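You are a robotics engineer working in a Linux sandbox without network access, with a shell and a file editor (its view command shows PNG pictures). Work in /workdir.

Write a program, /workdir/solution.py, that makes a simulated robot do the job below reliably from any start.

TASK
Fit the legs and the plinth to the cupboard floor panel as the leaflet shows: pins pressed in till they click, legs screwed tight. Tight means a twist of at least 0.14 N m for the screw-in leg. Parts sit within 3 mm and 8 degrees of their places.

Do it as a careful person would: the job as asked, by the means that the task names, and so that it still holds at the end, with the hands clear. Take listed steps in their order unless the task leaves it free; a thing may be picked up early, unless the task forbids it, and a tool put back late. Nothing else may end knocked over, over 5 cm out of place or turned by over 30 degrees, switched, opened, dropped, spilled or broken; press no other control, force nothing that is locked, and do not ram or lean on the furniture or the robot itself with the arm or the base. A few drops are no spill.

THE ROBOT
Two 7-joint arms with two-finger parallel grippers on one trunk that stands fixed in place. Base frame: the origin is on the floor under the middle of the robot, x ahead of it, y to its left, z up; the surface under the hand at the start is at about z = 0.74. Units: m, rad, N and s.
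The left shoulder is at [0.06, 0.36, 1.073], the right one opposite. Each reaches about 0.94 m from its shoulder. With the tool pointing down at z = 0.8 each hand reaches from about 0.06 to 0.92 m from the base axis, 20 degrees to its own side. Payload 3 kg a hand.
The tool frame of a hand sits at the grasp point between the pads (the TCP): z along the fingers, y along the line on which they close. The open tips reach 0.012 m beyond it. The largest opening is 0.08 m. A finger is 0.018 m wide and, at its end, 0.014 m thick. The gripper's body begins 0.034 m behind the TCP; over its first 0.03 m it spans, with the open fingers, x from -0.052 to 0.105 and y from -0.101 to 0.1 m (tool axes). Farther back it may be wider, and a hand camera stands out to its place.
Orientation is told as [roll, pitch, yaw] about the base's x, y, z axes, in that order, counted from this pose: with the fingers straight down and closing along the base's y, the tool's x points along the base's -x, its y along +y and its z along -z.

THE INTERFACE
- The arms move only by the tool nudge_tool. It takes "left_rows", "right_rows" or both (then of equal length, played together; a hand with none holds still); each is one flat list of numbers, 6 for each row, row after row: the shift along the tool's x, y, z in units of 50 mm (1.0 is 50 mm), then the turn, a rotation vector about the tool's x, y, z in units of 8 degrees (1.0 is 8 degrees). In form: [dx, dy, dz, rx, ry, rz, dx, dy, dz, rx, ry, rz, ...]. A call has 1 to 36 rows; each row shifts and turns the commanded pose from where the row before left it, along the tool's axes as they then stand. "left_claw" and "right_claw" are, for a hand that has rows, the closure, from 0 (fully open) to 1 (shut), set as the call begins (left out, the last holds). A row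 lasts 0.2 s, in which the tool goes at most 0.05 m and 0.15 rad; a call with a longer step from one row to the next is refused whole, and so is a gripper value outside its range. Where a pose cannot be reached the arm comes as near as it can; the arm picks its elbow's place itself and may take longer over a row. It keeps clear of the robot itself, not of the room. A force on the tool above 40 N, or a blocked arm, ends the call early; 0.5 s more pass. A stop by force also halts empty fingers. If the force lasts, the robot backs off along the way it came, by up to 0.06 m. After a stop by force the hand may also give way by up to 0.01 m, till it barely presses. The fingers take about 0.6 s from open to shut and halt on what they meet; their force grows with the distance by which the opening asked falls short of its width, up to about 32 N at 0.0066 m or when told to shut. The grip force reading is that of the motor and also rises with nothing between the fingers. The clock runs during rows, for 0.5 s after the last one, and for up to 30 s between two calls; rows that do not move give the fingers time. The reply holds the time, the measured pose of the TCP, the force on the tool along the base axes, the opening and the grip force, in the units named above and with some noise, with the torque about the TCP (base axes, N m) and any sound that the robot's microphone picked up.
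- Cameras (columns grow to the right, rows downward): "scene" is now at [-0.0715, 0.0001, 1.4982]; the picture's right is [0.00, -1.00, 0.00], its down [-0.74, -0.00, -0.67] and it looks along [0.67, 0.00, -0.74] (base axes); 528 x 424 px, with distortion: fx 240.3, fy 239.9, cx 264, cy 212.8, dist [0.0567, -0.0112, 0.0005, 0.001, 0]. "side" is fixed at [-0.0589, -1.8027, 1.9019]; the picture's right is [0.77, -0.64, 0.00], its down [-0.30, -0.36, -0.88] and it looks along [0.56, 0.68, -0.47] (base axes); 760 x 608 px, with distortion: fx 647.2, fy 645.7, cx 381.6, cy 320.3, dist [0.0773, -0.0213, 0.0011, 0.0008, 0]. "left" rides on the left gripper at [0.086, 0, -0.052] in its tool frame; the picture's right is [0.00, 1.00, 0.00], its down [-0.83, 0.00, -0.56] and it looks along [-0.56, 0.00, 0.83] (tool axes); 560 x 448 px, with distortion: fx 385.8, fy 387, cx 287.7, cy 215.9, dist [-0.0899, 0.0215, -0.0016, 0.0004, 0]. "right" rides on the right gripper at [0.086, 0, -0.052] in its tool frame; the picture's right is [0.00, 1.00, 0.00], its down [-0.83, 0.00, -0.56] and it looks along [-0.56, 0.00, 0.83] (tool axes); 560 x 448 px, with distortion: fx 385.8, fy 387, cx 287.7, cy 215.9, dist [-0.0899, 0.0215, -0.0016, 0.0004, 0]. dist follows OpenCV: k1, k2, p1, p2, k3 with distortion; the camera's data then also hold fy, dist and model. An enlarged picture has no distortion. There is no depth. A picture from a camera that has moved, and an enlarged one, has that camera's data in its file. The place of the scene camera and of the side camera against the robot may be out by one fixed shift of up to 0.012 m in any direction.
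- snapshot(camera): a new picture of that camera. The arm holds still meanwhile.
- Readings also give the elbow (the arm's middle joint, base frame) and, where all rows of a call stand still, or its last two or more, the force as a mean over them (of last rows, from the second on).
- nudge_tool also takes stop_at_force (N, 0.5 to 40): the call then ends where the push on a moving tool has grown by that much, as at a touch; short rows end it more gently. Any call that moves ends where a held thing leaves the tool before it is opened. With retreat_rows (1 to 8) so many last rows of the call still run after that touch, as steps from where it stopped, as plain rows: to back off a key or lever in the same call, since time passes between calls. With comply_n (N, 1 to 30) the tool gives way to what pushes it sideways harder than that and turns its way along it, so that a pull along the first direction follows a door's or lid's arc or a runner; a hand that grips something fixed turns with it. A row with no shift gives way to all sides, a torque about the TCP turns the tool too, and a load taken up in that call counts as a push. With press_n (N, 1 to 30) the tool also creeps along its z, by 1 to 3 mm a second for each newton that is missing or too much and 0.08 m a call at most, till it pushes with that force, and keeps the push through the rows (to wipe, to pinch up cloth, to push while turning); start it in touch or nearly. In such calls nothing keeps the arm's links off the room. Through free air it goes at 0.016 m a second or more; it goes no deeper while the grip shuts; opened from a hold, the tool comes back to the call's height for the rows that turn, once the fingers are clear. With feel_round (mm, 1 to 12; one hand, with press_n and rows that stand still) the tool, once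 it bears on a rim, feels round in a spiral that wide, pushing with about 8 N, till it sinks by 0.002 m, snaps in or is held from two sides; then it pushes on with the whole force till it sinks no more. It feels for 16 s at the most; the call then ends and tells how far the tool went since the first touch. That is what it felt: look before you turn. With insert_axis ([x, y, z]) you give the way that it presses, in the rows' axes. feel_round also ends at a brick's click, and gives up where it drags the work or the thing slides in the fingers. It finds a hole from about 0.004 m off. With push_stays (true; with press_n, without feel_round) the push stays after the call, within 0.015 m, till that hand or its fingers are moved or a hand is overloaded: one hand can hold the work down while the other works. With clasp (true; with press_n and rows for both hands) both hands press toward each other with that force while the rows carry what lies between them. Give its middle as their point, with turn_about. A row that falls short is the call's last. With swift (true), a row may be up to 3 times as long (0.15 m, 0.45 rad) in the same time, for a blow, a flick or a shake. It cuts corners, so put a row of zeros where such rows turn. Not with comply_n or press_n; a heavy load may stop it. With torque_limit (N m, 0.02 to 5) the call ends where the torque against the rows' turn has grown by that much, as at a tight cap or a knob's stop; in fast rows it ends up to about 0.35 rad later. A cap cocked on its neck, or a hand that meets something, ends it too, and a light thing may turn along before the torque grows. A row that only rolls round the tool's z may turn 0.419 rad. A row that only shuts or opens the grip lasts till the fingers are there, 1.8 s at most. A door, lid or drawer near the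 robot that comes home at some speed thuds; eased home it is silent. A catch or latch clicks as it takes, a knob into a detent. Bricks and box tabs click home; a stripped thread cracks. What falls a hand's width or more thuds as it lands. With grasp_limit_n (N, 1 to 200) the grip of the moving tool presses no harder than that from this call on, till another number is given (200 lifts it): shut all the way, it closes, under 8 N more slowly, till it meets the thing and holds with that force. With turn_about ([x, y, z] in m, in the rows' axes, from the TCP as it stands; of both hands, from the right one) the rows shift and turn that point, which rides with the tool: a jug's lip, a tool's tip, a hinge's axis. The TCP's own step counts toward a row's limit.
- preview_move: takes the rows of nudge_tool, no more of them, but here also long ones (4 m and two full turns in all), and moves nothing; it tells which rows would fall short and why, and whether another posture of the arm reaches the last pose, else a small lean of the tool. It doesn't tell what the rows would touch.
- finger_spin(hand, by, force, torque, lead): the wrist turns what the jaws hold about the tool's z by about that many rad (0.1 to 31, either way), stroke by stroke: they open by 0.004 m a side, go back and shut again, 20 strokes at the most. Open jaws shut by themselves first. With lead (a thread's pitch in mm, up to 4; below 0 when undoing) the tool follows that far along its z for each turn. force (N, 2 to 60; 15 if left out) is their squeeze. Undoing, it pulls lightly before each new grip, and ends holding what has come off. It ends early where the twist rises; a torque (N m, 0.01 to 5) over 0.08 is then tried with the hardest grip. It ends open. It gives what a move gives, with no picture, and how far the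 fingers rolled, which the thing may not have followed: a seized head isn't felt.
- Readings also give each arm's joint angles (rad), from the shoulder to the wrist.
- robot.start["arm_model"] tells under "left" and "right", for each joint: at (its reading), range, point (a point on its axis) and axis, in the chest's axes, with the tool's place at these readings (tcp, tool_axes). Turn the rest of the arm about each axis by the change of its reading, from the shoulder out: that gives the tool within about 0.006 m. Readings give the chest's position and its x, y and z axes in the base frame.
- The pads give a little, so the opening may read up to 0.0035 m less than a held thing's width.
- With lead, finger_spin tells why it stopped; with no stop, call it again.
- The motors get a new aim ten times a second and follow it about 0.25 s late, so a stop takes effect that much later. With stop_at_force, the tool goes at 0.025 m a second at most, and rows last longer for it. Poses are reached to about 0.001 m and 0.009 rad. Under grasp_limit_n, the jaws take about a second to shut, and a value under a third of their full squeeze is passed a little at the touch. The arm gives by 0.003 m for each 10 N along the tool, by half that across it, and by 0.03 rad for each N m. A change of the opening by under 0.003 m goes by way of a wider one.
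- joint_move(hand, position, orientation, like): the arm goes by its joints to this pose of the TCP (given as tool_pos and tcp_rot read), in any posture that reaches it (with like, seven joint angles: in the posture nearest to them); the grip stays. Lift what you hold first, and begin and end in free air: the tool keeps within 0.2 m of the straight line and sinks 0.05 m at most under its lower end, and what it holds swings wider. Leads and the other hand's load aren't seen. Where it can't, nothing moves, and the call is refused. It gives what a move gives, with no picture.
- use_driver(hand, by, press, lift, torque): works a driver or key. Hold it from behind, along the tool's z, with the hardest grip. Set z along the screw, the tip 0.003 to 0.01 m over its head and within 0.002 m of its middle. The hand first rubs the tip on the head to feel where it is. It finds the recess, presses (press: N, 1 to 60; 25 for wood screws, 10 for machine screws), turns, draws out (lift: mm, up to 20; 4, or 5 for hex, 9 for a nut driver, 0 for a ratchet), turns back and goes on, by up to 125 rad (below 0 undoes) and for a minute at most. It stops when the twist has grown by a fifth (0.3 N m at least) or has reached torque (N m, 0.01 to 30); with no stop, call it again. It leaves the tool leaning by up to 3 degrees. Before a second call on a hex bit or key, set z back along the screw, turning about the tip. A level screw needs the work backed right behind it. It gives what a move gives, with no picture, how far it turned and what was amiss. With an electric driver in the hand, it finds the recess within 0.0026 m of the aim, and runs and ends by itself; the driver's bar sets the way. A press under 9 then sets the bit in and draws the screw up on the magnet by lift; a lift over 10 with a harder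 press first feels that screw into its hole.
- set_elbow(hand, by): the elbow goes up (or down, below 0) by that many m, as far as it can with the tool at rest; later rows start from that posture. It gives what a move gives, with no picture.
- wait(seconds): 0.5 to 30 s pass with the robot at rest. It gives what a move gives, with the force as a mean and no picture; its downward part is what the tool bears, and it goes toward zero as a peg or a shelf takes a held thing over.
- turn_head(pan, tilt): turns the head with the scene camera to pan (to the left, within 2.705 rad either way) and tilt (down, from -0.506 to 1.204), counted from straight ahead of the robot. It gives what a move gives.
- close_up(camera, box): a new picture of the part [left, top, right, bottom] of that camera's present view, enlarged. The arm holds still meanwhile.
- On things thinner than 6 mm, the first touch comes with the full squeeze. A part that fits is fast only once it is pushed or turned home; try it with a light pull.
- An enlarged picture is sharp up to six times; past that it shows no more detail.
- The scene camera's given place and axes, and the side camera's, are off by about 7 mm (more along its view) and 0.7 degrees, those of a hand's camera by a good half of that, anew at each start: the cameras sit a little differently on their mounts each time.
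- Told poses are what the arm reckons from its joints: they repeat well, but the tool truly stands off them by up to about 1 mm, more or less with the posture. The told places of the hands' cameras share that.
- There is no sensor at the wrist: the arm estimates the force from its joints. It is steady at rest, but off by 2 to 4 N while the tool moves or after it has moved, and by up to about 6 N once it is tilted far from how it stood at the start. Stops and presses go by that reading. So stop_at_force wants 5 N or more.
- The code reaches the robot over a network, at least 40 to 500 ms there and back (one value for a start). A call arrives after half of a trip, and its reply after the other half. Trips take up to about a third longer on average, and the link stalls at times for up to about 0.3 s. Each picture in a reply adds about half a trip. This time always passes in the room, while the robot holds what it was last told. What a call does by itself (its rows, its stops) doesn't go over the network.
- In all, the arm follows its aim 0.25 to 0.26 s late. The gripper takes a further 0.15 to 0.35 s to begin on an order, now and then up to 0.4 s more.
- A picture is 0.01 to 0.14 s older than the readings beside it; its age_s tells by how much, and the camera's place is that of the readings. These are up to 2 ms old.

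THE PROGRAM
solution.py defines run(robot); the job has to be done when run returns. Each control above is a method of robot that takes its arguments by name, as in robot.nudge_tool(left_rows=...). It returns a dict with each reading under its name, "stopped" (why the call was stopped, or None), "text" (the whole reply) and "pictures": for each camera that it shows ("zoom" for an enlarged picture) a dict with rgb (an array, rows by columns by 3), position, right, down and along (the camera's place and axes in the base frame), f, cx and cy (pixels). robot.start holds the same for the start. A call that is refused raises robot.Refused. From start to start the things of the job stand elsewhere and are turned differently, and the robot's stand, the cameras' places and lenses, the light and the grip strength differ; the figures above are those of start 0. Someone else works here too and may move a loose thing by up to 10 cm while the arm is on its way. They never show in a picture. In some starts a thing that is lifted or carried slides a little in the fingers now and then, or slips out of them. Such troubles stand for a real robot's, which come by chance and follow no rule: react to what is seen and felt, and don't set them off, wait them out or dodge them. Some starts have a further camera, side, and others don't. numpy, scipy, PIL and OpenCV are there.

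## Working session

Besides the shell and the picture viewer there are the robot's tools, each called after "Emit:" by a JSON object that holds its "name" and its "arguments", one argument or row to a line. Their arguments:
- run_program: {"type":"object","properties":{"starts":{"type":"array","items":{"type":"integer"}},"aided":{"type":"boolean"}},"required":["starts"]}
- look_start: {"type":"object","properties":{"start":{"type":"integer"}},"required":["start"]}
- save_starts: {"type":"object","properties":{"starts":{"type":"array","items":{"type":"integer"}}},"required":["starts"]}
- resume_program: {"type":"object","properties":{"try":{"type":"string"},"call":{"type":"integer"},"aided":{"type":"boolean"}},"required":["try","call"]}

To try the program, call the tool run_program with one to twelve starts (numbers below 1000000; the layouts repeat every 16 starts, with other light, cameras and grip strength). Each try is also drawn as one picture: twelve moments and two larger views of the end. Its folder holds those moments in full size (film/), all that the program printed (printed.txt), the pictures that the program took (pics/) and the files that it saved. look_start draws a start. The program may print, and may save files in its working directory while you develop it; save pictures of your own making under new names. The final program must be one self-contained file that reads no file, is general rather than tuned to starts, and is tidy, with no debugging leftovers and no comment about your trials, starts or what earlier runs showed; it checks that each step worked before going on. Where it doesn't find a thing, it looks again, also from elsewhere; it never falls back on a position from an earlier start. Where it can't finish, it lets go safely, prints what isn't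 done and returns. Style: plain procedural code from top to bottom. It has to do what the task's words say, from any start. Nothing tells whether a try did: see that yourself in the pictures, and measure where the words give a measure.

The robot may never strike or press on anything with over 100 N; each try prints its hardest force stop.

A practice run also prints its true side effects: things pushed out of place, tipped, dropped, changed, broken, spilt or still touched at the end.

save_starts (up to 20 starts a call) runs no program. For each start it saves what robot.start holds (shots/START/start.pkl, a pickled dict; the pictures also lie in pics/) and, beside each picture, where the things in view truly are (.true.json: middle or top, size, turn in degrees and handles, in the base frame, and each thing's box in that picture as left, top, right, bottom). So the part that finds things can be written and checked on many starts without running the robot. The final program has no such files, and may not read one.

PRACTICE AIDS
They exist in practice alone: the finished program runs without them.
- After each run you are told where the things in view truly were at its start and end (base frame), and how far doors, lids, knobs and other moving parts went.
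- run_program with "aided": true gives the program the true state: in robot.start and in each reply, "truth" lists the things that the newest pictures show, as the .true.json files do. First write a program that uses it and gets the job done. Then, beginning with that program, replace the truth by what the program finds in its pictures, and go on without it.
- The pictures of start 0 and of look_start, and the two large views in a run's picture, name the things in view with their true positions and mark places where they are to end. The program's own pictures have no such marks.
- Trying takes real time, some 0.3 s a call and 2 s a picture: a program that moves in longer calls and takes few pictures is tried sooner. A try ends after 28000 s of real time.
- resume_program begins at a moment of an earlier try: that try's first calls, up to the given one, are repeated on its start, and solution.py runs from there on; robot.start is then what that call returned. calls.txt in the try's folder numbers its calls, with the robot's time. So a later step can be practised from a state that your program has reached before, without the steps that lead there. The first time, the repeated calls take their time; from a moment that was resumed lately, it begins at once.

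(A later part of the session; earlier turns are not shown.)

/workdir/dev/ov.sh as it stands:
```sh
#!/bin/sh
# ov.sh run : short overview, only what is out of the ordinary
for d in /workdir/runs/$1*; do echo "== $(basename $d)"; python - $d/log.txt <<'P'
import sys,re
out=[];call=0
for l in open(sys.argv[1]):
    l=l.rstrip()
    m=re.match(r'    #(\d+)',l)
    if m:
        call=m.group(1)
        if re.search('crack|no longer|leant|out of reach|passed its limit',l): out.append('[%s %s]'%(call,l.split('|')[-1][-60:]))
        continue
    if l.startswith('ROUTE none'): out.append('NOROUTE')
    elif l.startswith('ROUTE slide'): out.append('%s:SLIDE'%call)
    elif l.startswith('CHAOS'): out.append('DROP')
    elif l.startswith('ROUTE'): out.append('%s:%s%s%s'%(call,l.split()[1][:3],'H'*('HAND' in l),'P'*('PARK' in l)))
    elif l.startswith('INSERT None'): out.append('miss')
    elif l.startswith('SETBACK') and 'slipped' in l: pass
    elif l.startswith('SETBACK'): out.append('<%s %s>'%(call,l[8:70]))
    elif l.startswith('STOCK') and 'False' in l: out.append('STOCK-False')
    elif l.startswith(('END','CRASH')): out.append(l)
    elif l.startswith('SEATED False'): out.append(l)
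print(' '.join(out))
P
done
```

Emit:
{"name": "run_program", "arguments": {
  "starts": [83,84,86,87,88,89,90,91,92,93,94,95]
}}

```text
start 83: the program ran to its end; ended at 1520 s after 572 calls; force stops 0; side effects: none; picture: runs/038_start83/film.png
truly, at the start (base frame, m): leg socket middle [0.525, 0.286, 0.767], turned -86.0 degrees; leg socket middle [0.525, 0.197, 0.767], turned -95.0 degrees; leg socket middle [0.633, 0.284, 0.767], turned -93.0 degrees; leg socket middle [0.632, 0.199, 0.767], turned -84.0 degrees; grey ring clip middle [0.761, 0.229, 0.747], turned 131.0 degrees; grey ring clip middle [0.864, 0.205, 0.747], turned 180.0 degrees; short oak plinth middle [0.797, -0.02, 0.789], turned -90.0 degrees; orange locking pin middle [0.516, -0.32, 0.759], turned -9.0 degrees; orange locking pin middle [0.733, -0.196, 0.754], turned 71.0 degrees; orange locking pin middle [0.47, -0.101, 0.754], turned 24.0 degrees; screw-in leg middle [0.487, -0.159, 0.784], turned -171.0 degrees; screw-in leg middle [0.469, -0.038, 0.784], turned -107.0 degrees; screw-in leg middle [0.48, 0.065, 0.784], turned 50.0 degrees; screw-in leg middle [0.746, -0.341, 0.784], turned 99.0 degrees; repair wax middle [0.51, -0.45, 0.751], turned -82.0 degrees; peg carton middle [0.59, -0.45, 0.753], turned -95.0 degrees
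truly, at the end (base frame, m): leg socket middle [0.693, 0.085, 0.769], turned 90.0 degrees; leg socket middle [0.589, 0.085, 0.769], turned -89.0 degrees; leg socket middle [0.59, -0.125, 0.769], turned -90.0 degrees; leg socket middle [0.694, -0.125, 0.769], turned 91.0 degrees; grey ring clip middle [0.569, 0.085, 0.77], turned -91.0 degrees; grey ring clip middle [0.568, -0.125, 0.77], turned -90.0 degrees; short oak plinth middle [0.532, -0.02, 0.807], turned -91.0 degrees; orange locking pin middle [0.666, -0.125, 0.762], turned -150.0 degrees; orange locking pin middle [0.617, 0.085, 0.761], turned -17.0 degrees; orange locking pin middle [0.617, -0.125, 0.761], turned 161.0 degrees; orange locking pin middle [0.666, 0.085, 0.762], turned -84.0 degrees; screw-in leg middle [0.58, -0.125, 0.814], turned 29.0 degrees; screw-in leg middle [0.58, 0.085, 0.814], turned -101.0 degrees; screw-in leg middle [0.703, 0.085, 0.814], turned 84.0 degrees; screw-in leg middle [0.703, -0.125, 0.814], turned 103.0 degrees; repair wax middle [0.51, -0.45, 0.751], turned -82.0 degrees
Setback: a leg isn't where it was

start 84: the program ran to its end; ended at 1546 s after 579 calls; force stops 0; side effects: none; picture: runs/038_start84/film.png
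truly, at the start (base frame, m): leg socket middle [0.405, 0.201, 0.763], turned -162.0 degrees; leg socket middle [0.531, 0.108, 0.769], turned -47.0 degrees; leg socket middle [0.664, 0.158, 0.764], turned 65.0 degrees; leg socket middle [0.43, -0.048, 0.764], turned -142.0 degrees; grey ring clip middle [0.791, 0.16, 0.747], turned 57.0 degrees; grey ring clip middle [0.803, 0.28, 0.747], turned 104.0 degrees; short oak plinth middle [0.747, -0.07, 0.789], turned -90.0 degrees; orange locking pin middle [0.439, -0.435, 0.754], turned 107.0 degrees; orange locking pin middle [0.695, -0.244, 0.747], turned 175.0 degrees; orange locking pin middle [0.402, -0.265, 0.754], turned -9.0 degrees; screw-in leg middle [0.432, -0.181, 0.784], turned -56.0 degrees; screw-in leg middle [0.46, -0.375, 0.789], turned -90.0 degrees; screw-in leg middle [0.55, -0.288, 0.789], turned -90.0 degrees; screw-in leg middle [0.605, -0.37, 0.784], turned -51.0 degrees; repair wax middle [0.46, -0.5, 0.751], turned -82.0 degrees; peg carton middle [0.54, -0.5, 0.753], turned -95.0 degrees
truly, at the end (base frame, m): leg socket middle [0.539, -0.175, 0.769], turned -89.0 degrees; leg socket middle [0.539, 0.035, 0.769], turned -91.0 degrees; leg socket middle [0.643, 0.035, 0.769], turned 89.0 degrees; leg socket middle [0.643, -0.175, 0.769], turned 91.0 degrees; grey ring clip middle [0.518, 0.036, 0.77], turned -91.0 degrees; grey ring clip middle [0.519, -0.175, 0.77], turned -92.0 degrees; short oak plinth middle [0.481, -0.07, 0.807], turned -90.0 degrees; orange locking pin middle [0.567, -0.175, 0.761], turned -123.0 degrees; orange locking pin middle [0.616, -0.175, 0.761], turned 43.0 degrees; screw-in leg middle [0.53, 0.035, 0.814], turned -87.0 degrees; screw-in leg middle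 [0.653, 0.035, 0.814], turned -168.0 degrees; screw-in leg middle [0.653, -0.175, 0.814], turned 164.0 degrees; screw-in leg middle [0.53, -0.176, 0.814], turned -162.0 degrees; repair wax middle [0.46, -0.5, 0.751], turned -82.0 degrees; peg carton middle [0.54, -0.5, 0.753], turned -95.0 degrees; yellow cross screwdriver middle [0.606, 0.625, 0.833], turned -90.0 degrees

start 86: the program ran to its end; ended at 1361 s after 554 calls; force stops 0; side effects: none; picture: runs/038_start86/film.png
truly, at the start (base frame, m): leg socket middle [0.475, 0.436, 0.767], turned -86.0 degrees; leg socket middle [0.43, 0.257, 0.761], turned 156.0 degrees; leg socket middle [0.58, 0.492, 0.762], turned -10.0 degrees; leg socket middle [0.638, 0.301, 0.769], turned 36.0 degrees; grey ring clip middle [0.698, 0.452, 0.747], turned -76.0 degrees; grey ring clip middle [0.784, 0.362, 0.747], turned -158.0 degrees; short oak plinth middle [0.747, 0.13, 0.789], turned -90.0 degrees; orange locking pin middle [0.611, -0.082, 0.754], turned -133.0 degrees; orange locking pin middle [0.744, -0.052, 0.754], turned 24.0 degrees; orange locking pin middle [0.816, 0.046, 0.754], turned 48.0 degrees; screw-in leg middle [0.545, -0.017, 0.776], turned 29.0 degrees; screw-in leg middle [0.609, -0.21, 0.784], turned 83.0 degrees; screw-in leg middle [0.736, -0.205, 0.784], turned 14.0 degrees; screw-in leg middle [0.417, 0.051, 0.784], turned 157.0 degrees; oil bottle middle [0.62, -0.303, 0.753], turned -86.0 degrees; peg carton middle [0.54, -0.3, 0.753], turned -95.0 degrees
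truly, at the end (base frame, m): leg socket middle [0.54, 0.235, 0.769], turned -89.0 degrees; leg socket middle [0.643, 0.025, 0.769], turned 91.0 degrees; leg socket middle [0.54, 0.025, 0.769], turned -90.0 degrees; leg socket middle [0.643, 0.235, 0.769], turned 91.0 degrees; grey ring clip middle [0.518, 0.235, 0.77], turned -90.0 degrees; grey ring clip middle [0.519, 0.025, 0.77], turned -91.0 degrees; short oak plinth middle [0.482, 0.13, 0.807], turned -90.0 degrees; orange locking pin middle [0.616, 0.025, 0.761], turned 17.0 degrees; orange locking pin middle [0.567, 0.025, 0.761], turned 86.0 degrees; orange locking pin middle [0.567, 0.235, 0.761], turned -152.0 degrees; screw-in leg middle [0.53, 0.235, 0.814], turned -174.0 degrees; screw-in leg middle [0.653, 0.025, 0.814], turned -77.0 degrees; screw-in leg middle [0.53, 0.025, 0.814], turned -100.0 degrees; screw-in leg middle [0.653, 0.235, 0.814], turned 155.0 degrees; spares box right front ear middle [0.484, -0.451, 0.741], turned to -0.0 degrees (shut 90.0, open 0.0); repair wax middle [0.46, -0.3, 0.751], turned -82.0 degrees
truly, parts that move: spares box right front ear turns from 90 (shut) to 0 (open) degrees: -0 at the start, -0 to -0 on the way, -0 at the end
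Setback: a leg has slipped out of the left hand

start 87: the program ran to its end; ended at 1404 s after 540 calls; force stops 0; side effects: none; picture: runs/038_start87/film.png
truly, at the start (base frame, m): leg socket middle [0.646, 0.079, 0.769], turned 129.0 degrees; leg socket middle [0.424, 0.09, 0.761], turned 88.0 degrees; leg socket middle [0.578, 0.36, 0.761], turned 10.0 degrees; leg socket middle [0.582, 0.199, 0.767], turned -84.0 degrees; grey ring clip middle [0.696, 0.219, 0.747], turned -55.0 degrees; grey ring clip middle [0.803, 0.228, 0.747], turned -68.0 degrees; short oak plinth middle [0.747, -0.02, 0.789], turned -90.0 degrees; orange locking pin middle [0.815, -0.071, 0.754], turned 157.0 degrees; orange locking pin middle [0.589, -0.378, 0.754], turned -8.0 degrees; orange locking pin middle [0.478, -0.381, 0.754], turned 37.0 degrees; orange locking pin middle [0.644, -0.372, 0.754], turned 165.0 degrees; screw-in leg middle [0.46, -0.238, 0.789], turned -90.0 degrees; screw-in leg middle [0.46, -0.325, 0.789], turned -90.0 degrees; screw-in leg middle [0.55, -0.238, 0.789], turned -90.0 degrees; screw-in leg middle [0.395, -0.133, 0.784], turned 153.0 degrees; repair wax middle [0.46, -0.45, 0.751], turned -82.0 degrees
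truly, at the end (base frame, m): leg socket middle [0.643, 0.085, 0.769], turned 91.0 degrees; leg socket middle [0.644, -0.125, 0.769], turned 90.0 degrees; leg socket middle [0.539, -0.125, 0.769], turned -89.0 degrees; leg socket middle [0.54, 0.085, 0.769], turned -91.0 degrees; grey ring clip middle [0.518, -0.125, 0.77], turned -90.0 degrees; grey ring clip middle [0.52, 0.085, 0.77], turned -90.0 degrees; short oak plinth middle [0.481, -0.02, 0.807], turned -90.0 degrees; orange locking pin middle [0.567, -0.125, 0.761], turned -34.0 degrees; orange locking pin middle [0.567, 0.085, 0.761], turned 30.0 degrees; orange locking pin middle [0.616, 0.085, 0.761], turned -82.0 degrees; orange locking pin middle [0.616, -0.125, 0.762], turned -29.0 degrees; screw-in leg middle [0.53, 0.085, 0.814], turned 134.0 degrees; screw-in leg middle [0.53, -0.125, 0.814], turned 156.0 degrees; screw-in leg middle [0.653, -0.125, 0.814], turned 118.0 degrees; screw-in leg middle [0.653, 0.085, 0.814], turned -6.0 degrees; repair wax middle [0.46, -0.45, 0.751], turned -82.0 degrees
Setback: something has been moved

start 88: the program ran to its end; ended at 1280 s after 496 calls; force stops 0; side effects: none; picture: runs/038_start88/film.png
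truly, at the start (base frame, m): leg socket middle [0.376, -0.042, 0.762], turned -10.0 degrees; leg socket middle [0.387, 0.097, 0.768], turned 64.0 degrees; leg socket middle [0.533, 0.234, 0.767], turned -93.0 degrees; leg socket middle [0.622, 0.117, 0.761], turned -77.0 degrees; grey ring clip middle [0.638, 0.235, 0.747], turned 21.0 degrees; grey ring clip middle [0.749, 0.219, 0.747], turned 176.0 degrees; short oak plinth middle [0.697, -0.07, 0.789], turned -90.0 degrees; orange locking pin middle [0.726, -0.291, 0.754], turned -32.0 degrees; orange locking pin middle [0.58, -0.23, 0.754], turned 170.0 degrees; orange locking pin middle [0.696, -0.438, 0.754], turned -65.0 degrees; screw-in leg middle [0.41, -0.288, 0.789], turned -90.0 degrees; screw-in leg middle [0.41, -0.375, 0.789], turned -90.0 degrees; screw-in leg middle [0.5, -0.288, 0.789], turned -90.0 degrees; screw-in leg middle [0.5, -0.375, 0.789], turned -90.0 degrees; peg carton middle [0.49, -0.5, 0.753], turned -95.0 degrees; oil bottle middle [0.57, -0.503, 0.753], turned -86.0 degrees
truly, at the end (base frame, m): leg socket middle [0.49, -0.175, 0.769], turned -90.0 degrees; leg socket middle [0.593, -0.175, 0.769], turned 89.0 degrees; leg socket middle [0.593, 0.035, 0.769], turned 90.0 degrees; leg socket middle [0.489, 0.035, 0.769], turned -90.0 degrees; grey ring clip middle [0.47, -0.175, 0.77], turned -90.0 degrees; grey ring clip middle [0.469, 0.035, 0.77], turned -90.0 degrees; short oak plinth middle [0.432, -0.07, 0.807], turned -90.0 degrees; orange locking pin middle [0.566, 0.035, 0.761], turned 140.0 degrees; orange locking pin middle [0.517, 0.035, 0.762], turned 157.0 degrees; orange locking pin middle [0.517, -0.175, 0.761], turned -150.0 degrees; orange locking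 pin middle [0.566, -0.175, 0.761], turned 167.0 degrees; screw-in leg middle [0.48, 0.035, 0.814], turned -162.0 degrees; screw-in leg middle [0.603, 0.035, 0.814], turned -144.0 degrees; screw-in leg middle [0.603, -0.176, 0.814], turned 160.0 degrees; screw-in leg middle [0.48, -0.175, 0.814], turned 156.0 degrees; repair wax middle [0.41, -0.5, 0.751], turned -82.0 degrees
Setback: something has been moved

start 89: the program ran to its end; ended at 1400 s after 531 calls; force stops 0; side effects: none; picture: runs/038_start89/film.png
truly, at the start (base frame, m): leg socket middle [0.525, 0.436, 0.767], turned -86.0 degrees; leg socket middle [0.525, 0.347, 0.767], turned -95.0 degrees; leg socket middle [0.633, 0.434, 0.767], turned -93.0 degrees; leg socket middle [0.755, 0.445, 0.762], turned 81.0 degrees; grey ring clip middle [0.761, 0.359, 0.747], turned 61.0 degrees; grey ring clip middle [0.862, 0.262, 0.747], turned 16.0 degrees; short oak plinth middle [0.797, 0.13, 0.789], turned -90.0 degrees; orange locking pin middle [0.463, 0.081, 0.754], turned -118.0 degrees; orange locking pin middle [0.68, -0.055, 0.754], turned -7.0 degrees; orange locking pin middle [0.808, -0.086, 0.754], turned 73.0 degrees; orange locking pin middle [0.445, -0.136, 0.754], turned 33.0 degrees; screw-in leg middle [0.51, -0.088, 0.789], turned -90.0 degrees; screw-in leg middle [0.755, -0.205, 0.784], turned 106.0 degrees; screw-in leg middle [0.551, -0.02, 0.776], turned 48.0 degrees; screw-in leg middle [0.491, -0.017, 0.784], turned -3.0 degrees; repair wax middle [0.51, -0.3, 0.751], turned -82.0 degrees
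truly, at the end (base frame, m): leg socket middle [0.59, 0.025, 0.769], turned -90.0 degrees; leg socket middle [0.693, 0.235, 0.769], turned 89.0 degrees; leg socket middle [0.589, 0.235, 0.769], turned -90.0 degrees; leg socket middle [0.694, 0.025, 0.769], turned 90.0 degrees; grey ring clip middle [0.569, 0.235, 0.77], turned -90.0 degrees; grey ring clip middle [0.57, 0.025, 0.77], turned -91.0 degrees; short oak plinth middle [0.532, 0.13, 0.807], turned -89.0 degrees; orange locking pin middle [0.666, 0.235, 0.761], turned -120.0 degrees; orange locking pin middle [0.617, 0.025, 0.761], turned -141.0 degrees; orange locking pin middle [0.666, 0.025, 0.761], turned -145.0 degrees; screw-in leg middle [0.58, 0.235, 0.814], turned -88.0 degrees; screw-in leg middle [0.703, 0.025, 0.814], turned -17.0 degrees; screw-in leg middle [0.703, 0.235, 0.814], turned -94.0 degrees; screw-in leg middle [0.58, 0.025, 0.814], turned 128.0 degrees; repair wax middle [0.51, -0.3, 0.751], turned -82.0 degrees; spares box right front ear middle [0.534, -0.451, 0.741], turned to -0.0 degrees (shut 90.0, open 0.0)
truly, parts that move: spares box right front ear turns from 90 (shut) to 0 (open) degrees: -0 at the start, -0 to -0 on the way, -0 at the end

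start 90: the program ran to its end; ended at 1568 s after 604 calls; force stops 0; side effects: none; picture: runs/038_start90/film.png
truly, at the start (base frame, m): leg socket middle [0.469, 0.146, 0.767], turned -8.0 degrees; leg socket middle [0.467, -0.041, 0.762], turned -13.0 degrees; leg socket middle [0.633, 0.284, 0.767], turned -93.0 degrees; leg socket middle [0.578, 0.139, 0.769], turned 100.0 degrees; grey ring clip middle [0.767, 0.27, 0.747], turned 104.0 degrees; grey ring clip middle [0.798, 0.195, 0.747], turned 93.0 degrees; short oak plinth middle [0.797, -0.02, 0.789], turned -90.0 degrees; orange locking pin middle [0.619, -0.384, 0.754], turned -121.0 degrees; orange locking pin middle [0.746, -0.366, 0.754], turned 142.0 degrees; orange locking pin middle [0.896, -0.089, 0.754], turned 97.0 degrees; orange locking pin middle [0.825, -0.237, 0.754], turned -159.0 degrees; screw-in leg middle [0.511, -0.189, 0.784], turned -134.0 degrees; screw-in leg middle [0.674, -0.335, 0.784], turned -175.0 degrees; screw-in leg middle [0.6, -0.238, 0.789], turned -90.0 degrees; screw-in leg middle [0.697, -0.189, 0.784], turned 97.0 degrees; repair wax middle [0.51, -0.45, 0.751], turned -82.0 degrees
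truly, at the end (base frame, m): leg socket middle [0.589, -0.125, 0.769], turned -89.0 degrees; leg socket middle [0.693, -0.125, 0.769], turned 90.0 degrees; leg socket middle [0.693, 0.085, 0.769], turned 91.0 degrees; leg socket middle [0.589, 0.085, 0.769], turned -90.0 degrees; grey ring clip middle [0.569, -0.125, 0.77], turned -91.0 degrees; grey ring clip middle [0.569, 0.085, 0.77], turned -92.0 degrees; short oak plinth middle [0.531, -0.02, 0.807], turned -90.0 degrees; orange locking pin middle [0.617, -0.125, 0.761], turned -17.0 degrees; orange locking pin middle [0.666, -0.125, 0.761], turned 115.0 degrees; orange locking pin middle [0.617, 0.085, 0.761], turned 21.0 degrees; orange locking pin middle [0.666, 0.085, 0.761], turned -139.0 degrees; screw-in leg middle [0.703, 0.085, 0.814], turned 47.0 degrees; screw-in leg middle [0.58, -0.125, 0.814], turned 62.0 degrees; screw-in leg middle [0.703, -0.125, 0.814], turned 147.0 degrees; screw-in leg middle [0.58, 0.085, 0.814], turned 119.0 degrees; repair wax middle [0.51, -0.45, 0.751], turned -82.0 degrees
Setback: a leg isn't where it was

start 91: the program ran to its end; ended at 1496 s after 496 calls; force stops 0; side effects: none; picture: runs/038_start91/film.png
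truly, at the start (base frame, m): leg socket middle [0.474, 0.436, 0.767], turned -86.0 degrees; leg socket middle [0.712, 0.196, 0.767], turned 169.0 degrees; leg socket middle [0.582, 0.435, 0.767], turned -93.0 degrees; leg socket middle [0.582, 0.349, 0.767], turned -84.0 degrees; grey ring clip middle [0.796, 0.44, 0.747], turned -169.0 degrees; grey ring clip middle [0.7, 0.321, 0.747], turned 126.0 degrees; short oak plinth middle [0.777, 0.23, 0.789], turned 89.0 degrees; orange locking pin middle [0.418, -0.008, 0.754], turned -162.0 degrees; orange locking pin middle [0.744, -0.119, 0.754], turned 75.0 degrees; orange locking pin middle [0.418, 0.059, 0.754], turned -143.0 degrees; orange locking pin middle [0.719, 0.013, 0.754], turned 86.0 degrees; screw-in leg middle [0.46, -0.088, 0.789], turned -90.0 degrees; screw-in leg middle [0.46, -0.175, 0.789], turned -90.0 degrees; screw-in leg middle [0.675, -0.194, 0.784], turned -135.0 degrees; screw-in leg middle [0.55, -0.175, 0.789], turned -90.0 degrees; repair wax middle [0.46, -0.3, 0.751], turned -82.0 degrees
truly, at the end (base frame, m): leg socket middle [0.643, 0.025, 0.769], turned 88.0 degrees; leg socket middle [0.539, 0.025, 0.769], turned -91.0 degrees; leg socket middle [0.643, 0.235, 0.769], turned 89.0 degrees; leg socket middle [0.539, 0.235, 0.769], turned -91.0 degrees; grey ring clip middle [0.518, 0.235, 0.77], turned -89.0 degrees; grey ring clip middle [0.519, 0.025, 0.77], turned -89.0 degrees; short oak plinth middle [0.481, 0.129, 0.807], turned -90.0 degrees; orange locking pin middle [0.616, 0.025, 0.762], turned -85.0 degrees; orange locking pin middle [0.567, 0.025, 0.762], turned -116.0 degrees; orange locking pin middle [0.616, 0.235, 0.762], turned -141.0 degrees; orange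 locking pin middle [0.567, 0.235, 0.761], turned -24.0 degrees; screw-in leg middle [0.653, 0.235, 0.814], turned -89.0 degrees; screw-in leg middle [0.653, 0.025, 0.814], turned 55.0 degrees; screw-in leg middle [0.53, 0.235, 0.814], turned 111.0 degrees; screw-in leg middle [0.53, 0.025, 0.814], turned 110.0 degrees; spares box right front ear middle [0.484, -0.451, 0.741], turned to -0.0 degrees (shut 90.0, open 0.0)
truly, parts that move: spares box right front ear turns from 90 (shut) to 0 (open) degrees: -0 at the start, -0 to -0 on the way, -0 at the end

start 92: the program ran to its end; ended at 1485 s after 602 calls; force stops 0; side effects: none; picture: runs/038_start92/film.png
truly, at the start (base frame, m): leg socket middle [0.574, 0.336, 0.767], turned -86.0 degrees; leg socket middle [0.574, 0.247, 0.767], turned -95.0 degrees; leg socket middle [0.682, 0.335, 0.767], turned -93.0 degrees; leg socket middle [0.803, 0.331, 0.762], turned 98.0 degrees; grey ring clip middle [0.928, 0.233, 0.747], turned -118.0 degrees; grey ring clip middle [0.789, 0.257, 0.747], turned 87.0 degrees; short oak plinth middle [0.847, 0.03, 0.789], turned -90.0 degrees; orange locking pin middle [0.542, 0.034, 0.754], turned 24.0 degrees; orange locking pin middle [0.593, -0.144, 0.747], turned -12.0 degrees; orange locking pin middle [0.851, -0.231, 0.754], turned -41.0 degrees; screw-in leg middle [0.56, -0.188, 0.789], turned -90.0 degrees; screw-in leg middle [0.56, -0.275, 0.789], turned -90.0 degrees; screw-in leg middle [0.65, -0.188, 0.789], turned -90.0 degrees; screw-in leg middle [0.65, -0.275, 0.789], turned -90.0 degrees; repair wax middle [0.56, -0.4, 0.751], turned -82.0 degrees; peg carton middle [0.64, -0.4, 0.753], turned -95.0 degrees
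truly, at the end (base frame, m): leg socket middle [0.743, -0.075, 0.769], turned 89.0 degrees; leg socket middle [0.64, 0.135, 0.769], turned -91.0 degrees; leg socket middle [0.743, 0.135, 0.769], turned 89.0 degrees; leg socket middle [0.64, -0.075, 0.769], turned -91.0 degrees; grey ring clip middle [0.619, 0.135, 0.77], turned -91.0 degrees; grey ring clip middle [0.62, -0.074, 0.77], turned -91.0 degrees; short oak plinth middle [0.582, 0.03, 0.807], turned -90.0 degrees; orange locking pin middle [0.716, -0.075, 0.761], turned 116.0 degrees; orange locking pin middle [0.716, 0.135, 0.761], turned 25.0 degrees; orange locking pin middle [0.667, -0.075, 0.762], turned -154.0 degrees; screw-in leg middle [0.753, 0.135, 0.814], turned 0.0 degrees; screw-in leg middle [0.63, -0.075, 0.814], turned 156.0 degrees; screw-in leg middle [0.753, -0.075, 0.814], turned 91.0 degrees; screw-in leg middle [0.63, 0.135, 0.814], turned 164.0 degrees; repair wax middle [0.56, -0.4, 0.751], turned -82.0 degrees; spares box right front ear middle [0.584, -0.551, 0.741], turned to -0.0 degrees (shut 90.0, open 0.0)
truly, parts that move: spares box right front ear turns from 90 (shut) to 0 (open) degrees: -0 at the start, -0 to -0 on the way, -0 at the end

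start 93: the program ran to its end; ended at 1930 s after 703 calls; force stops 0; side effects: unit leg3 on the floor; picture: runs/038_start93/film.png
truly, at the start (base frame, m): leg socket middle [0.4, 0.254, 0.761], turned 179.0 degrees; leg socket middle [0.446, 0.092, 0.765], turned -48.0 degrees; leg socket middle [0.699, 0.204, 0.762], turned -48.0 degrees; leg socket middle [0.648, 0.027, 0.769], turned 147.0 degrees; grey ring clip middle [0.846, 0.031, 0.747], turned -164.0 degrees; grey ring clip middle [0.831, 0.171, 0.747], turned 7.0 degrees; short oak plinth middle [0.747, -0.07, 0.789], turned -90.0 degrees; orange locking pin middle [0.711, -0.076, 0.747], turned -80.0 degrees; orange locking pin middle [0.403, -0.225, 0.754], turned -90.0 degrees; orange locking pin middle [0.79, -0.183, 0.754], turned 166.0 degrees; orange locking pin middle [0.66, -0.232, 0.754], turned -68.0 degrees; screw-in leg middle [0.424, -0.165, 0.784], turned -30.0 degrees; screw-in leg middle [0.46, -0.375, 0.789], turned -90.0 degrees; screw-in leg middle [0.537, -0.242, 0.784], turned 45.0 degrees; screw-in leg middle [0.692, -0.394, 0.784], turned 156.0 degrees; repair wax middle [0.46, -0.5, 0.751], turned -82.0 degrees
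truly, at the end (base frame, m): leg socket middle [0.539, -0.175, 0.769], turned -90.0 degrees; leg socket middle [0.643, -0.175, 0.769], turned 89.0 degrees; leg socket middle [0.54, 0.035, 0.769], turned -91.0 degrees; leg socket middle [0.644, 0.035, 0.769], turned 90.0 degrees; grey ring clip middle [0.518, -0.175, 0.77], turned -89.0 degrees; grey ring clip middle [0.519, 0.035, 0.77], turned -90.0 degrees; short oak plinth middle [0.55, 0.17, 0.805], turned -180.0 degrees; orange locking pin middle [0.567, -0.175, 0.761], turned -61.0 degrees; orange locking pin middle [0.567, 0.035, 0.761], turned -153.0 degrees; orange locking pin middle [0.616, 0.035, 0.762], turned 174.0 degrees; orange locking pin middle [0.616, -0.175, 0.761], turned -119.0 degrees; screw-in leg middle [0.53, -0.175, 0.814], turned 26.0 degrees; screw-in leg middle [0.653, 0.035, 0.814], turned -9.0 degrees; screw-in leg middle [0.367, 0.079, 0.021], turned 120.0 degrees; screw-in leg middle [0.653, -0.176, 0.814], turned 46.0 degrees; repair wax middle [0.46, -0.5, 0.751], turned -82.0 degrees
Setback: a leg has slipped out of the right hand
Not done: 1 x leg
Not done: 1 x plinth

start 94: the program ran to its end; ended at 1496 s after 561 calls; force stops 0; side effects: none; picture: runs/038_start94/film.png
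truly, at the start (base frame, m): leg socket middle [0.475, 0.336, 0.767], turned -86.0 degrees; leg socket middle [0.802, 0.35, 0.762], turned -89.0 degrees; leg socket middle [0.43, 0.048, 0.762], turned 93.0 degrees; leg socket middle [0.65, 0.23, 0.765], turned 68.0 degrees; grey ring clip middle [0.686, 0.333, 0.747], turned -101.0 degrees; grey ring clip middle [0.784, 0.258, 0.747], turned 42.0 degrees; short oak plinth middle [0.747, 0.03, 0.789], turned -90.0 degrees; orange locking pin middle [0.521, -0.134, 0.754], turned 176.0 degrees; orange locking pin middle [0.441, -0.06, 0.754], turned 117.0 degrees; orange locking pin middle [0.775, -0.215, 0.754], turned 156.0 degrees; screw-in leg middle [0.453, -0.141, 0.784], turned -111.0 degrees; screw-in leg middle [0.46, -0.275, 0.789], turned -90.0 degrees; screw-in leg middle [0.55, -0.188, 0.789], turned -90.0 degrees; screw-in leg middle [0.682, -0.31, 0.784], turned 2.0 degrees; peg carton middle [0.54, -0.4, 0.753], turned -95.0 degrees; repair wax middle [0.46, -0.4, 0.751], turned -82.0 degrees
truly, at the end (base frame, m): leg socket middle [0.54, 0.135, 0.769], turned -90.0 degrees; leg socket middle [0.539, -0.075, 0.769], turned -89.0 degrees; leg socket middle [0.643, -0.075, 0.769], turned 89.0 degrees; leg socket middle [0.643, 0.135, 0.769], turned 90.0 degrees; grey ring clip middle [0.517, -0.075, 0.77], turned -92.0 degrees; grey ring clip middle [0.518, 0.135, 0.77], turned -91.0 degrees; short oak plinth middle [0.481, 0.03, 0.807], turned -90.0 degrees; orange locking pin middle [0.567, -0.075, 0.761], turned -141.0 degrees; orange locking pin middle [0.616, 0.135, 0.761], turned -26.0 degrees; orange locking pin middle [0.616, -0.075, 0.761], turned 174.0 degrees; screw-in leg middle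 [0.653, 0.135, 0.814], turned 79.0 degrees; screw-in leg middle [0.53, 0.135, 0.814], turned -156.0 degrees; screw-in leg middle [0.653, -0.075, 0.814], turned -125.0 degrees; screw-in leg middle [0.53, -0.075, 0.814], turned -120.0 degrees; repair wax middle [0.46, -0.4, 0.751], turned -82.0 degrees; peg carton middle [0.54, -0.4, 0.753], turned -95.0 degrees
Setback: a socket isn't where it was

start 95: the program ran to its end; ended at 1538 s after 575 calls; force stops 0; side effects: none; picture: runs/038_start95/film.png
truly, at the start (base frame, m): leg socket middle [0.475, 0.286, 0.767], turned -86.0 degrees; leg socket middle [0.464, 0.16, 0.768], turned -51.0 degrees; leg socket middle [0.668, 0.307, 0.762], turned -20.0 degrees; leg socket middle [0.582, 0.199, 0.767], turned -84.0 degrees; grey ring clip middle [0.776, 0.267, 0.747], turned -179.0 degrees; grey ring clip middle [0.683, 0.197, 0.747], turned 45.0 degrees; short oak plinth middle [0.747, -0.02, 0.789], turned -90.0 degrees; orange locking pin middle [0.711, -0.112, 0.747], turned 101.0 degrees; orange locking pin middle [0.74, -0.301, 0.754], turned -53.0 degrees; orange locking pin middle [0.51, -0.179, 0.754], turned 83.0 degrees; orange locking pin middle [0.419, -0.175, 0.754], turned -61.0 degrees; screw-in leg middle [0.613, -0.192, 0.784], turned 63.0 degrees; screw-in leg middle [0.438, -0.052, 0.784], turned 33.0 degrees; screw-in leg middle [0.471, -0.377, 0.784], turned 2.0 degrees; screw-in leg middle [0.55, -0.325, 0.789], turned -90.0 degrees; oil bottle middle [0.62, -0.453, 0.753], turned -86.0 degrees
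truly, at the end (base frame, m): leg socket middle [0.643, -0.125, 0.769], turned 91.0 degrees; leg socket middle [0.54, -0.125, 0.769], turned -89.0 degrees; leg socket middle [0.643, 0.085, 0.769], turned 91.0 degrees; leg socket middle [0.539, 0.085, 0.769], turned -90.0 degrees; grey ring clip middle [0.519, 0.085, 0.77], turned -90.0 degrees; grey ring clip middle [0.52, -0.125, 0.77], turned -90.0 degrees; short oak plinth middle [0.482, -0.02, 0.807], turned -90.0 degrees; orange locking pin middle [0.616, -0.125, 0.761], turned -132.0 degrees; orange locking pin middle [0.567, -0.125, 0.762], turned -176.0 degrees; orange locking pin middle [0.616, 0.085, 0.761], turned 12.0 degrees; screw-in leg middle [0.653, -0.125, 0.814], turned -171.0 degrees; screw-in leg middle [0.653, 0.085, 0.814], turned 33.0 degrees; screw-in leg middle [0.53, 0.085, 0.814], turned -155.0 degrees; screw-in leg middle [0.53, -0.125, 0.814], turned 156.0 degrees; repair wax middle [0.46, -0.45, 0.751], turned -82.0 degrees; peg carton middle [0.54, -0.45, 0.753], turned -95.0 degrees
```

```bash
cd /workdir; dev/ov.sh 038 | cut -c1-420; grep -n "slipped" runs/038_start93/log.txt
```

```text
== 038_start83
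52:soc 75:soc 97:soc 122:soc 150:pin 178:pin 201:pinP 221:pin 246:pliP 272:pin 304:pliP 323:cli 346:cliP 367:pliP 386:cli 416:leg 445:leg <446 a leg isn't where it was> 456:leg 485:leg 511:leg 533:pli END real 2264 cpu 243 calls 572
== 038_start84
STOCK-False 53:soc 76:soc 100:soc 128:soc 156:pin 181:legP 201:pin 226:pliP 246:pin 273:pinH 321:cli NOROUTE 404:cli 433:leg 462:leg 488:leg 517:leg 544:pli END real 2493 cpu 302 calls 579
== 038_start86
53:soc 79:soc 104:soc [118 ad) J[-1.16 -0.92  2.08  1.66  0.49  0.78 -0.3 ] low 270/286] 130:legHP 168:soc 190:pin 218:pliP 238:pin 263:pin 286:pin 311:cli 336:pliP 358:cli 383:leg 402:leg 429:leg 460:leg 490:leg [504 w 1 J[-1.54 -0.39  2.27  1.63  0.31  1.27  0.71] low 492/492] 515:pli END real 2078 cpu 220 calls 553
== 038_start87
52:soc 78:soc 106:soc 130:soc 155:pin 179:pin 203:legP 223:pin 247:pliP 265:pin 297:cli 322:pliP 347:cli 373:leg <376 something has been moved> 386:leg 421:leg 450:leg 478:leg 505:pli END real 2172 cpu 215 calls 540
== 038_start88
55:soc 79:soc <83 something has been moved> 92:soc 116:soc 144:soc 169:pin 190:pin 213:pin 240:pinP 260:pin 286:cli 312:cli 337:leg 371:leg 403:leg 428:leg 462:pli END real 2066 cpu 212 calls 496
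== 038_start89
55:soc 80:soc 103:soc 128:legP 150:legP 172:soc 199:pin 227:pin 252:pin 280:pinP 298:pin 322:cli 346:pliP 367:cli 395:leg 418:leg 447:leg 478:leg 501:pli END real 2163 cpu 228 calls 531
== 038_start90
51:soc 74:soc 99:soc 127:legP 149:soc 176:pin 200:pin 226:pin 251:pliP 271:pinP 297:pin 320:cli 347:pliP 368:cli 401:leg 443:leg 470:leg 506:leg <509 a leg isn't where it was> 518:legH 565:pli END real 2303 cpu 225 calls 604
== 038_start91
55:soc 80:soc 105:soc 130:soc 152:pin 176:pin 200:pin 227:pin 255:pliP 276:cli 299:cli 329:leg 358:leg 396:leg 423:leg 461:pli END real 2142 cpu 206 calls 496
== 038_start92
51:soc 78:soc 102:soc 127:soc 152:pin 178:pin 207:pin 233:legP 251:legP 271:pinP 290:pinH 337:cli 363:pliP 385:cliP 404:cli 432:leg 466:leg 492:leg 520:legP 539:leg 566:pli END real 2179 cpu 224 calls 602
== 038_start93
53:soc 81:soc 109:soc 135:soc 163:pin 187:pin miss miss 229:pliP 252:pin 280:pinP 300:pinH 346:cli 369:cliP 392:cli 418:leg STOCK-False STOCK-False 446:leg 474:leg 500:leg NOROUTE STOCK-False NOROUTE STOCK-False NOROUTE STOCK-False END real 2591 cpu 307 calls 703
== 038_start94
52:soc <57 a socket isn't where it was> 66:soc 91:soc 113:soc 141:soc 170:pin 198:pin 221:legP 240:pin 264:pliP 285:pin 312:cli 339:pliP 357:cli 380:leg 411:leg 436:leg 470:leg 497:pli miss miss END real 2261 cpu 225 calls 561
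== 038_start95
52:soc 83:soc 107:soc 139:legP 158:soc 182:pin 209:pin 231:pin 257:pliP 278:pinP 304:pinH 347:cli 373:pliP 394:cli 417:leg 451:leg 479:leg 505:leg 544:pli END real 2345 cpu 218 calls 575
573:SETBACK a leg has slipped out of the right hand
```

```bash
cd /workdir && n=$(grep -n "slipped" runs/038_start93/log.txt | head -1 | cut -d: -f1); sed -n "$((n-30)),$((n+12))p" runs/038_start93/log.txt | sed -e 's/J\[.*//' | cut -c1-220
```

```text
  refit clip grade 0.68 (-60.5,-105.3,63.8 t0.1 y1.1) moved [ 0.1  0.  -0.  -0.3 14.8 -0.7]
  grip [ 2.2 -0.2 15.9] axis [-25.   -0.2 -96.8]
  lineup mouth (-61.8,-105.3,5.5 t0.0 y0.0) seat (-61.8,-105.3,5.5 t0.0 y0.0)
    #411 920s r nudge_ rows=4 (-62.8,-103.9,55.3 t14.4 y139.1) F [-0.9  0.8  0.9] o46.4  
    #412 923s r nudge_ rows=12 stop_at_force=7 (-62.7,-103.2,21.8 t14.4 y139.1) F [ 2.2 -0.3  2.5] o46.4 stopped in row 12 (right hand): the force on the tool changed by as much as was asked; the commanded pose now lies 
    #413 924s r nudge_ rows=3 press_n=8 (-62.9,-103.4,21.8 t14.5 y139.1) F [ 0.8 -0.4  8.3] o46.4  
  held at (-61.6,-104.8,5.8 t0.1 y-0.2)
    #414 925s r nudge_ rows=1 (-63.0,-103.4,21.8 t14.4 y139.1) F [ 0.4 -0.6  1.9] o46.4  
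INSERT in
    #415 927s r nudge_ rows=2 claw=0.32 (-63.0,-103.4,21.9 t14.4 y139.5) F [ 0.5 -0.3  1.2] o54.3  
    #416 929s r nudge_ rows=6 (-71.4,-96.2,65.3 t14.4 y139.5) F [-0.2 -0.5  0. ] o54.3  
    #418 930s r nudge_ rows=4 (-71.7,-96.7,125.2 t14.3 y139.1) F [ 0.1 -1.7  0. ] o54.3  
  refit clip grade 0.83 (-61.1,-105.1,5.6 t0.2 y0.5) moved [ 0.4 -0.1  0.1  0.1 -0.2  0.5]
SEATED True clip [ 0.4 -0.1  0.1  0.1 -0.2  0.5]
STATE 419
ROUTE leg (-54.7,-171.9,3.7 t0.3 y45.6) right c0.0 tool (-54.7,-171.9,65.7 t0.0 y-30.0) mis0 w54   -> (61.5,-105.0,34.2 t0.0 y-150.0) real 1602 cpu 201
    #420 941s r nudge_ rows=30 claw=0.23 (-54.3,-171.8,181.3 t0.1 y-29.8) F [-1.8  1.2  1.7] o61.4  
  refit leg grade 0.79 (-54.2,-172.4,4.3 t0.3 y1.1) moved [ 0.5 -0.6  0.6  0.2  0.2  1.1]
    #422 945s r nudge_ rows=6 stop_at_force=12 (-53.6,-172.8,111.3 t0.0 y-28.8) F [0.4 1.7 1.8] o61.4  
  refit leg grade 0.80 (-53.9,-172.6,4.6 t0.2 y-0.9) moved [ 0.2 -0.2  0.3  0.  -0.1 -1.9]
    #424 947s r nudge_ rows=2 (-53.8,-172.7,111.5 t0.3 y-31.1) F [0.4 0.4 0.9] o61.4  
    #425 949s r nudge_ rows=4 stop_at_force=9 (-53.5,-172.8,74.8 t0.3 y-31.1) F [-0.8 -0.3  1.5] o61.4  
    #426 950s r nudge_ rows=2 stop_at_force=9 (-53.7,-172.5,67.2 t0.3 y-31.1) F [-0.2 -0.3  3. ] o61.4  
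    #427 952s r nudge_ rows=1 claw=1.0 (-53.3,-172.7,67.1 t0.5 y-31.1) F [-1.   1.1  2. ] o55.0  
    #428 954s r nudge_ rows=5 stop_at_force=16 (-53.7,-173.0,98.4 t0.5 y-31.1) F [-0.7  0.1  0.2] o55.0  
    #429 955s r nudge_ rows=4 (-53.6,-173.1,128.7 t0.5 y-31.1) F [-0.4  0.   1.3] o55.0  
  refit leg grade 0.82 (-53.9,-173.0,65.8 t0.3 y-0.9) moved [ 0.5 -0.2  0.1 -0.1  0.   0. ]
  refit leg grade 0.82 (-53.8,-173.1,65.8 t0.3 y-0.9) moved [ 0.6 -0.3  0.1 -0.2  0.   0.1]
  grip [ 0.4 -0.1 62.6] axis [  -0.3   -0.2 -100. ]
    #431 958s r nudge_ rows=25 (-39.5,-164.2,178.5 t0.2 y-49.0) F [-0.1  1.8 -0.1] o0.0 stopped in row 7 (right hand): the held thing left the tool; the commanded pose is now the measured one 
SETBACK a leg has slipped out of the right hand
    #432 959s r wait seconds=0.5 (-39.9,-165.0,178.8 t0.3 y-49.0) F [0.9 0.3 0.3] o0.0 heard: thud, thud 
    #433 960s r wait seconds=0.5 (-39.9,-165.0,178.8 t0.2 y-49.0) F [0.4 0.3 0.7] o0.0  
FORGET leg (-39.7,-165.0,116.2 t0.1 y-18.8)
    #434 962s r nudge_ rows=6 (-39.6,-165.8,224.1 t0.2 y-49.0) F [ 0.2 -0.3  0.7] o0.0  
    #435 966s r nudge_ rows=14 claw=0.0 (6.4,-153.0,228.1 t12.3 y14.8) F [-0.5  0.8  2.6] o80.1  
    #437 974s r nudge_ rows=35 claw=0.0 (-80.7,-140.8,228.4 t12.0 y150.1) F [ 0.7 -1.  -0.9] o80.1  
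    #439 980s r nudge_ rows=22 claw=0.0 (-39.9,-212.7,228.8 t12.1 y-89.8) F [0.6 2.  2.3] o80.1  
STOCK False 
    #441 988s r nudge_ rows=13 claw=0.0 (-121.4,-210.9,213.5 t0.1 y-149.8) F [1.  1.2 1.2] o80.1  
    #443 994s r nudge_ rows=23 claw=0.0 (-38.8,-186.5,231.3 t29.1 y90.0) F [-1.9  0.3  1.1] o80.1  
    #445 1002s r nudge_ rows=36 claw=0.0 (41.3,-212.9,213.6 t0.2 y-30.0) F [ 0.   1.8 -0.8] o80.1  
    #446 1004s r nudge_ rows=2 claw=0.0 (41.2,-212.8,213.8 t0.2 y-30.1) F [ 0.2  2.1 -0.9] o80.1  
```

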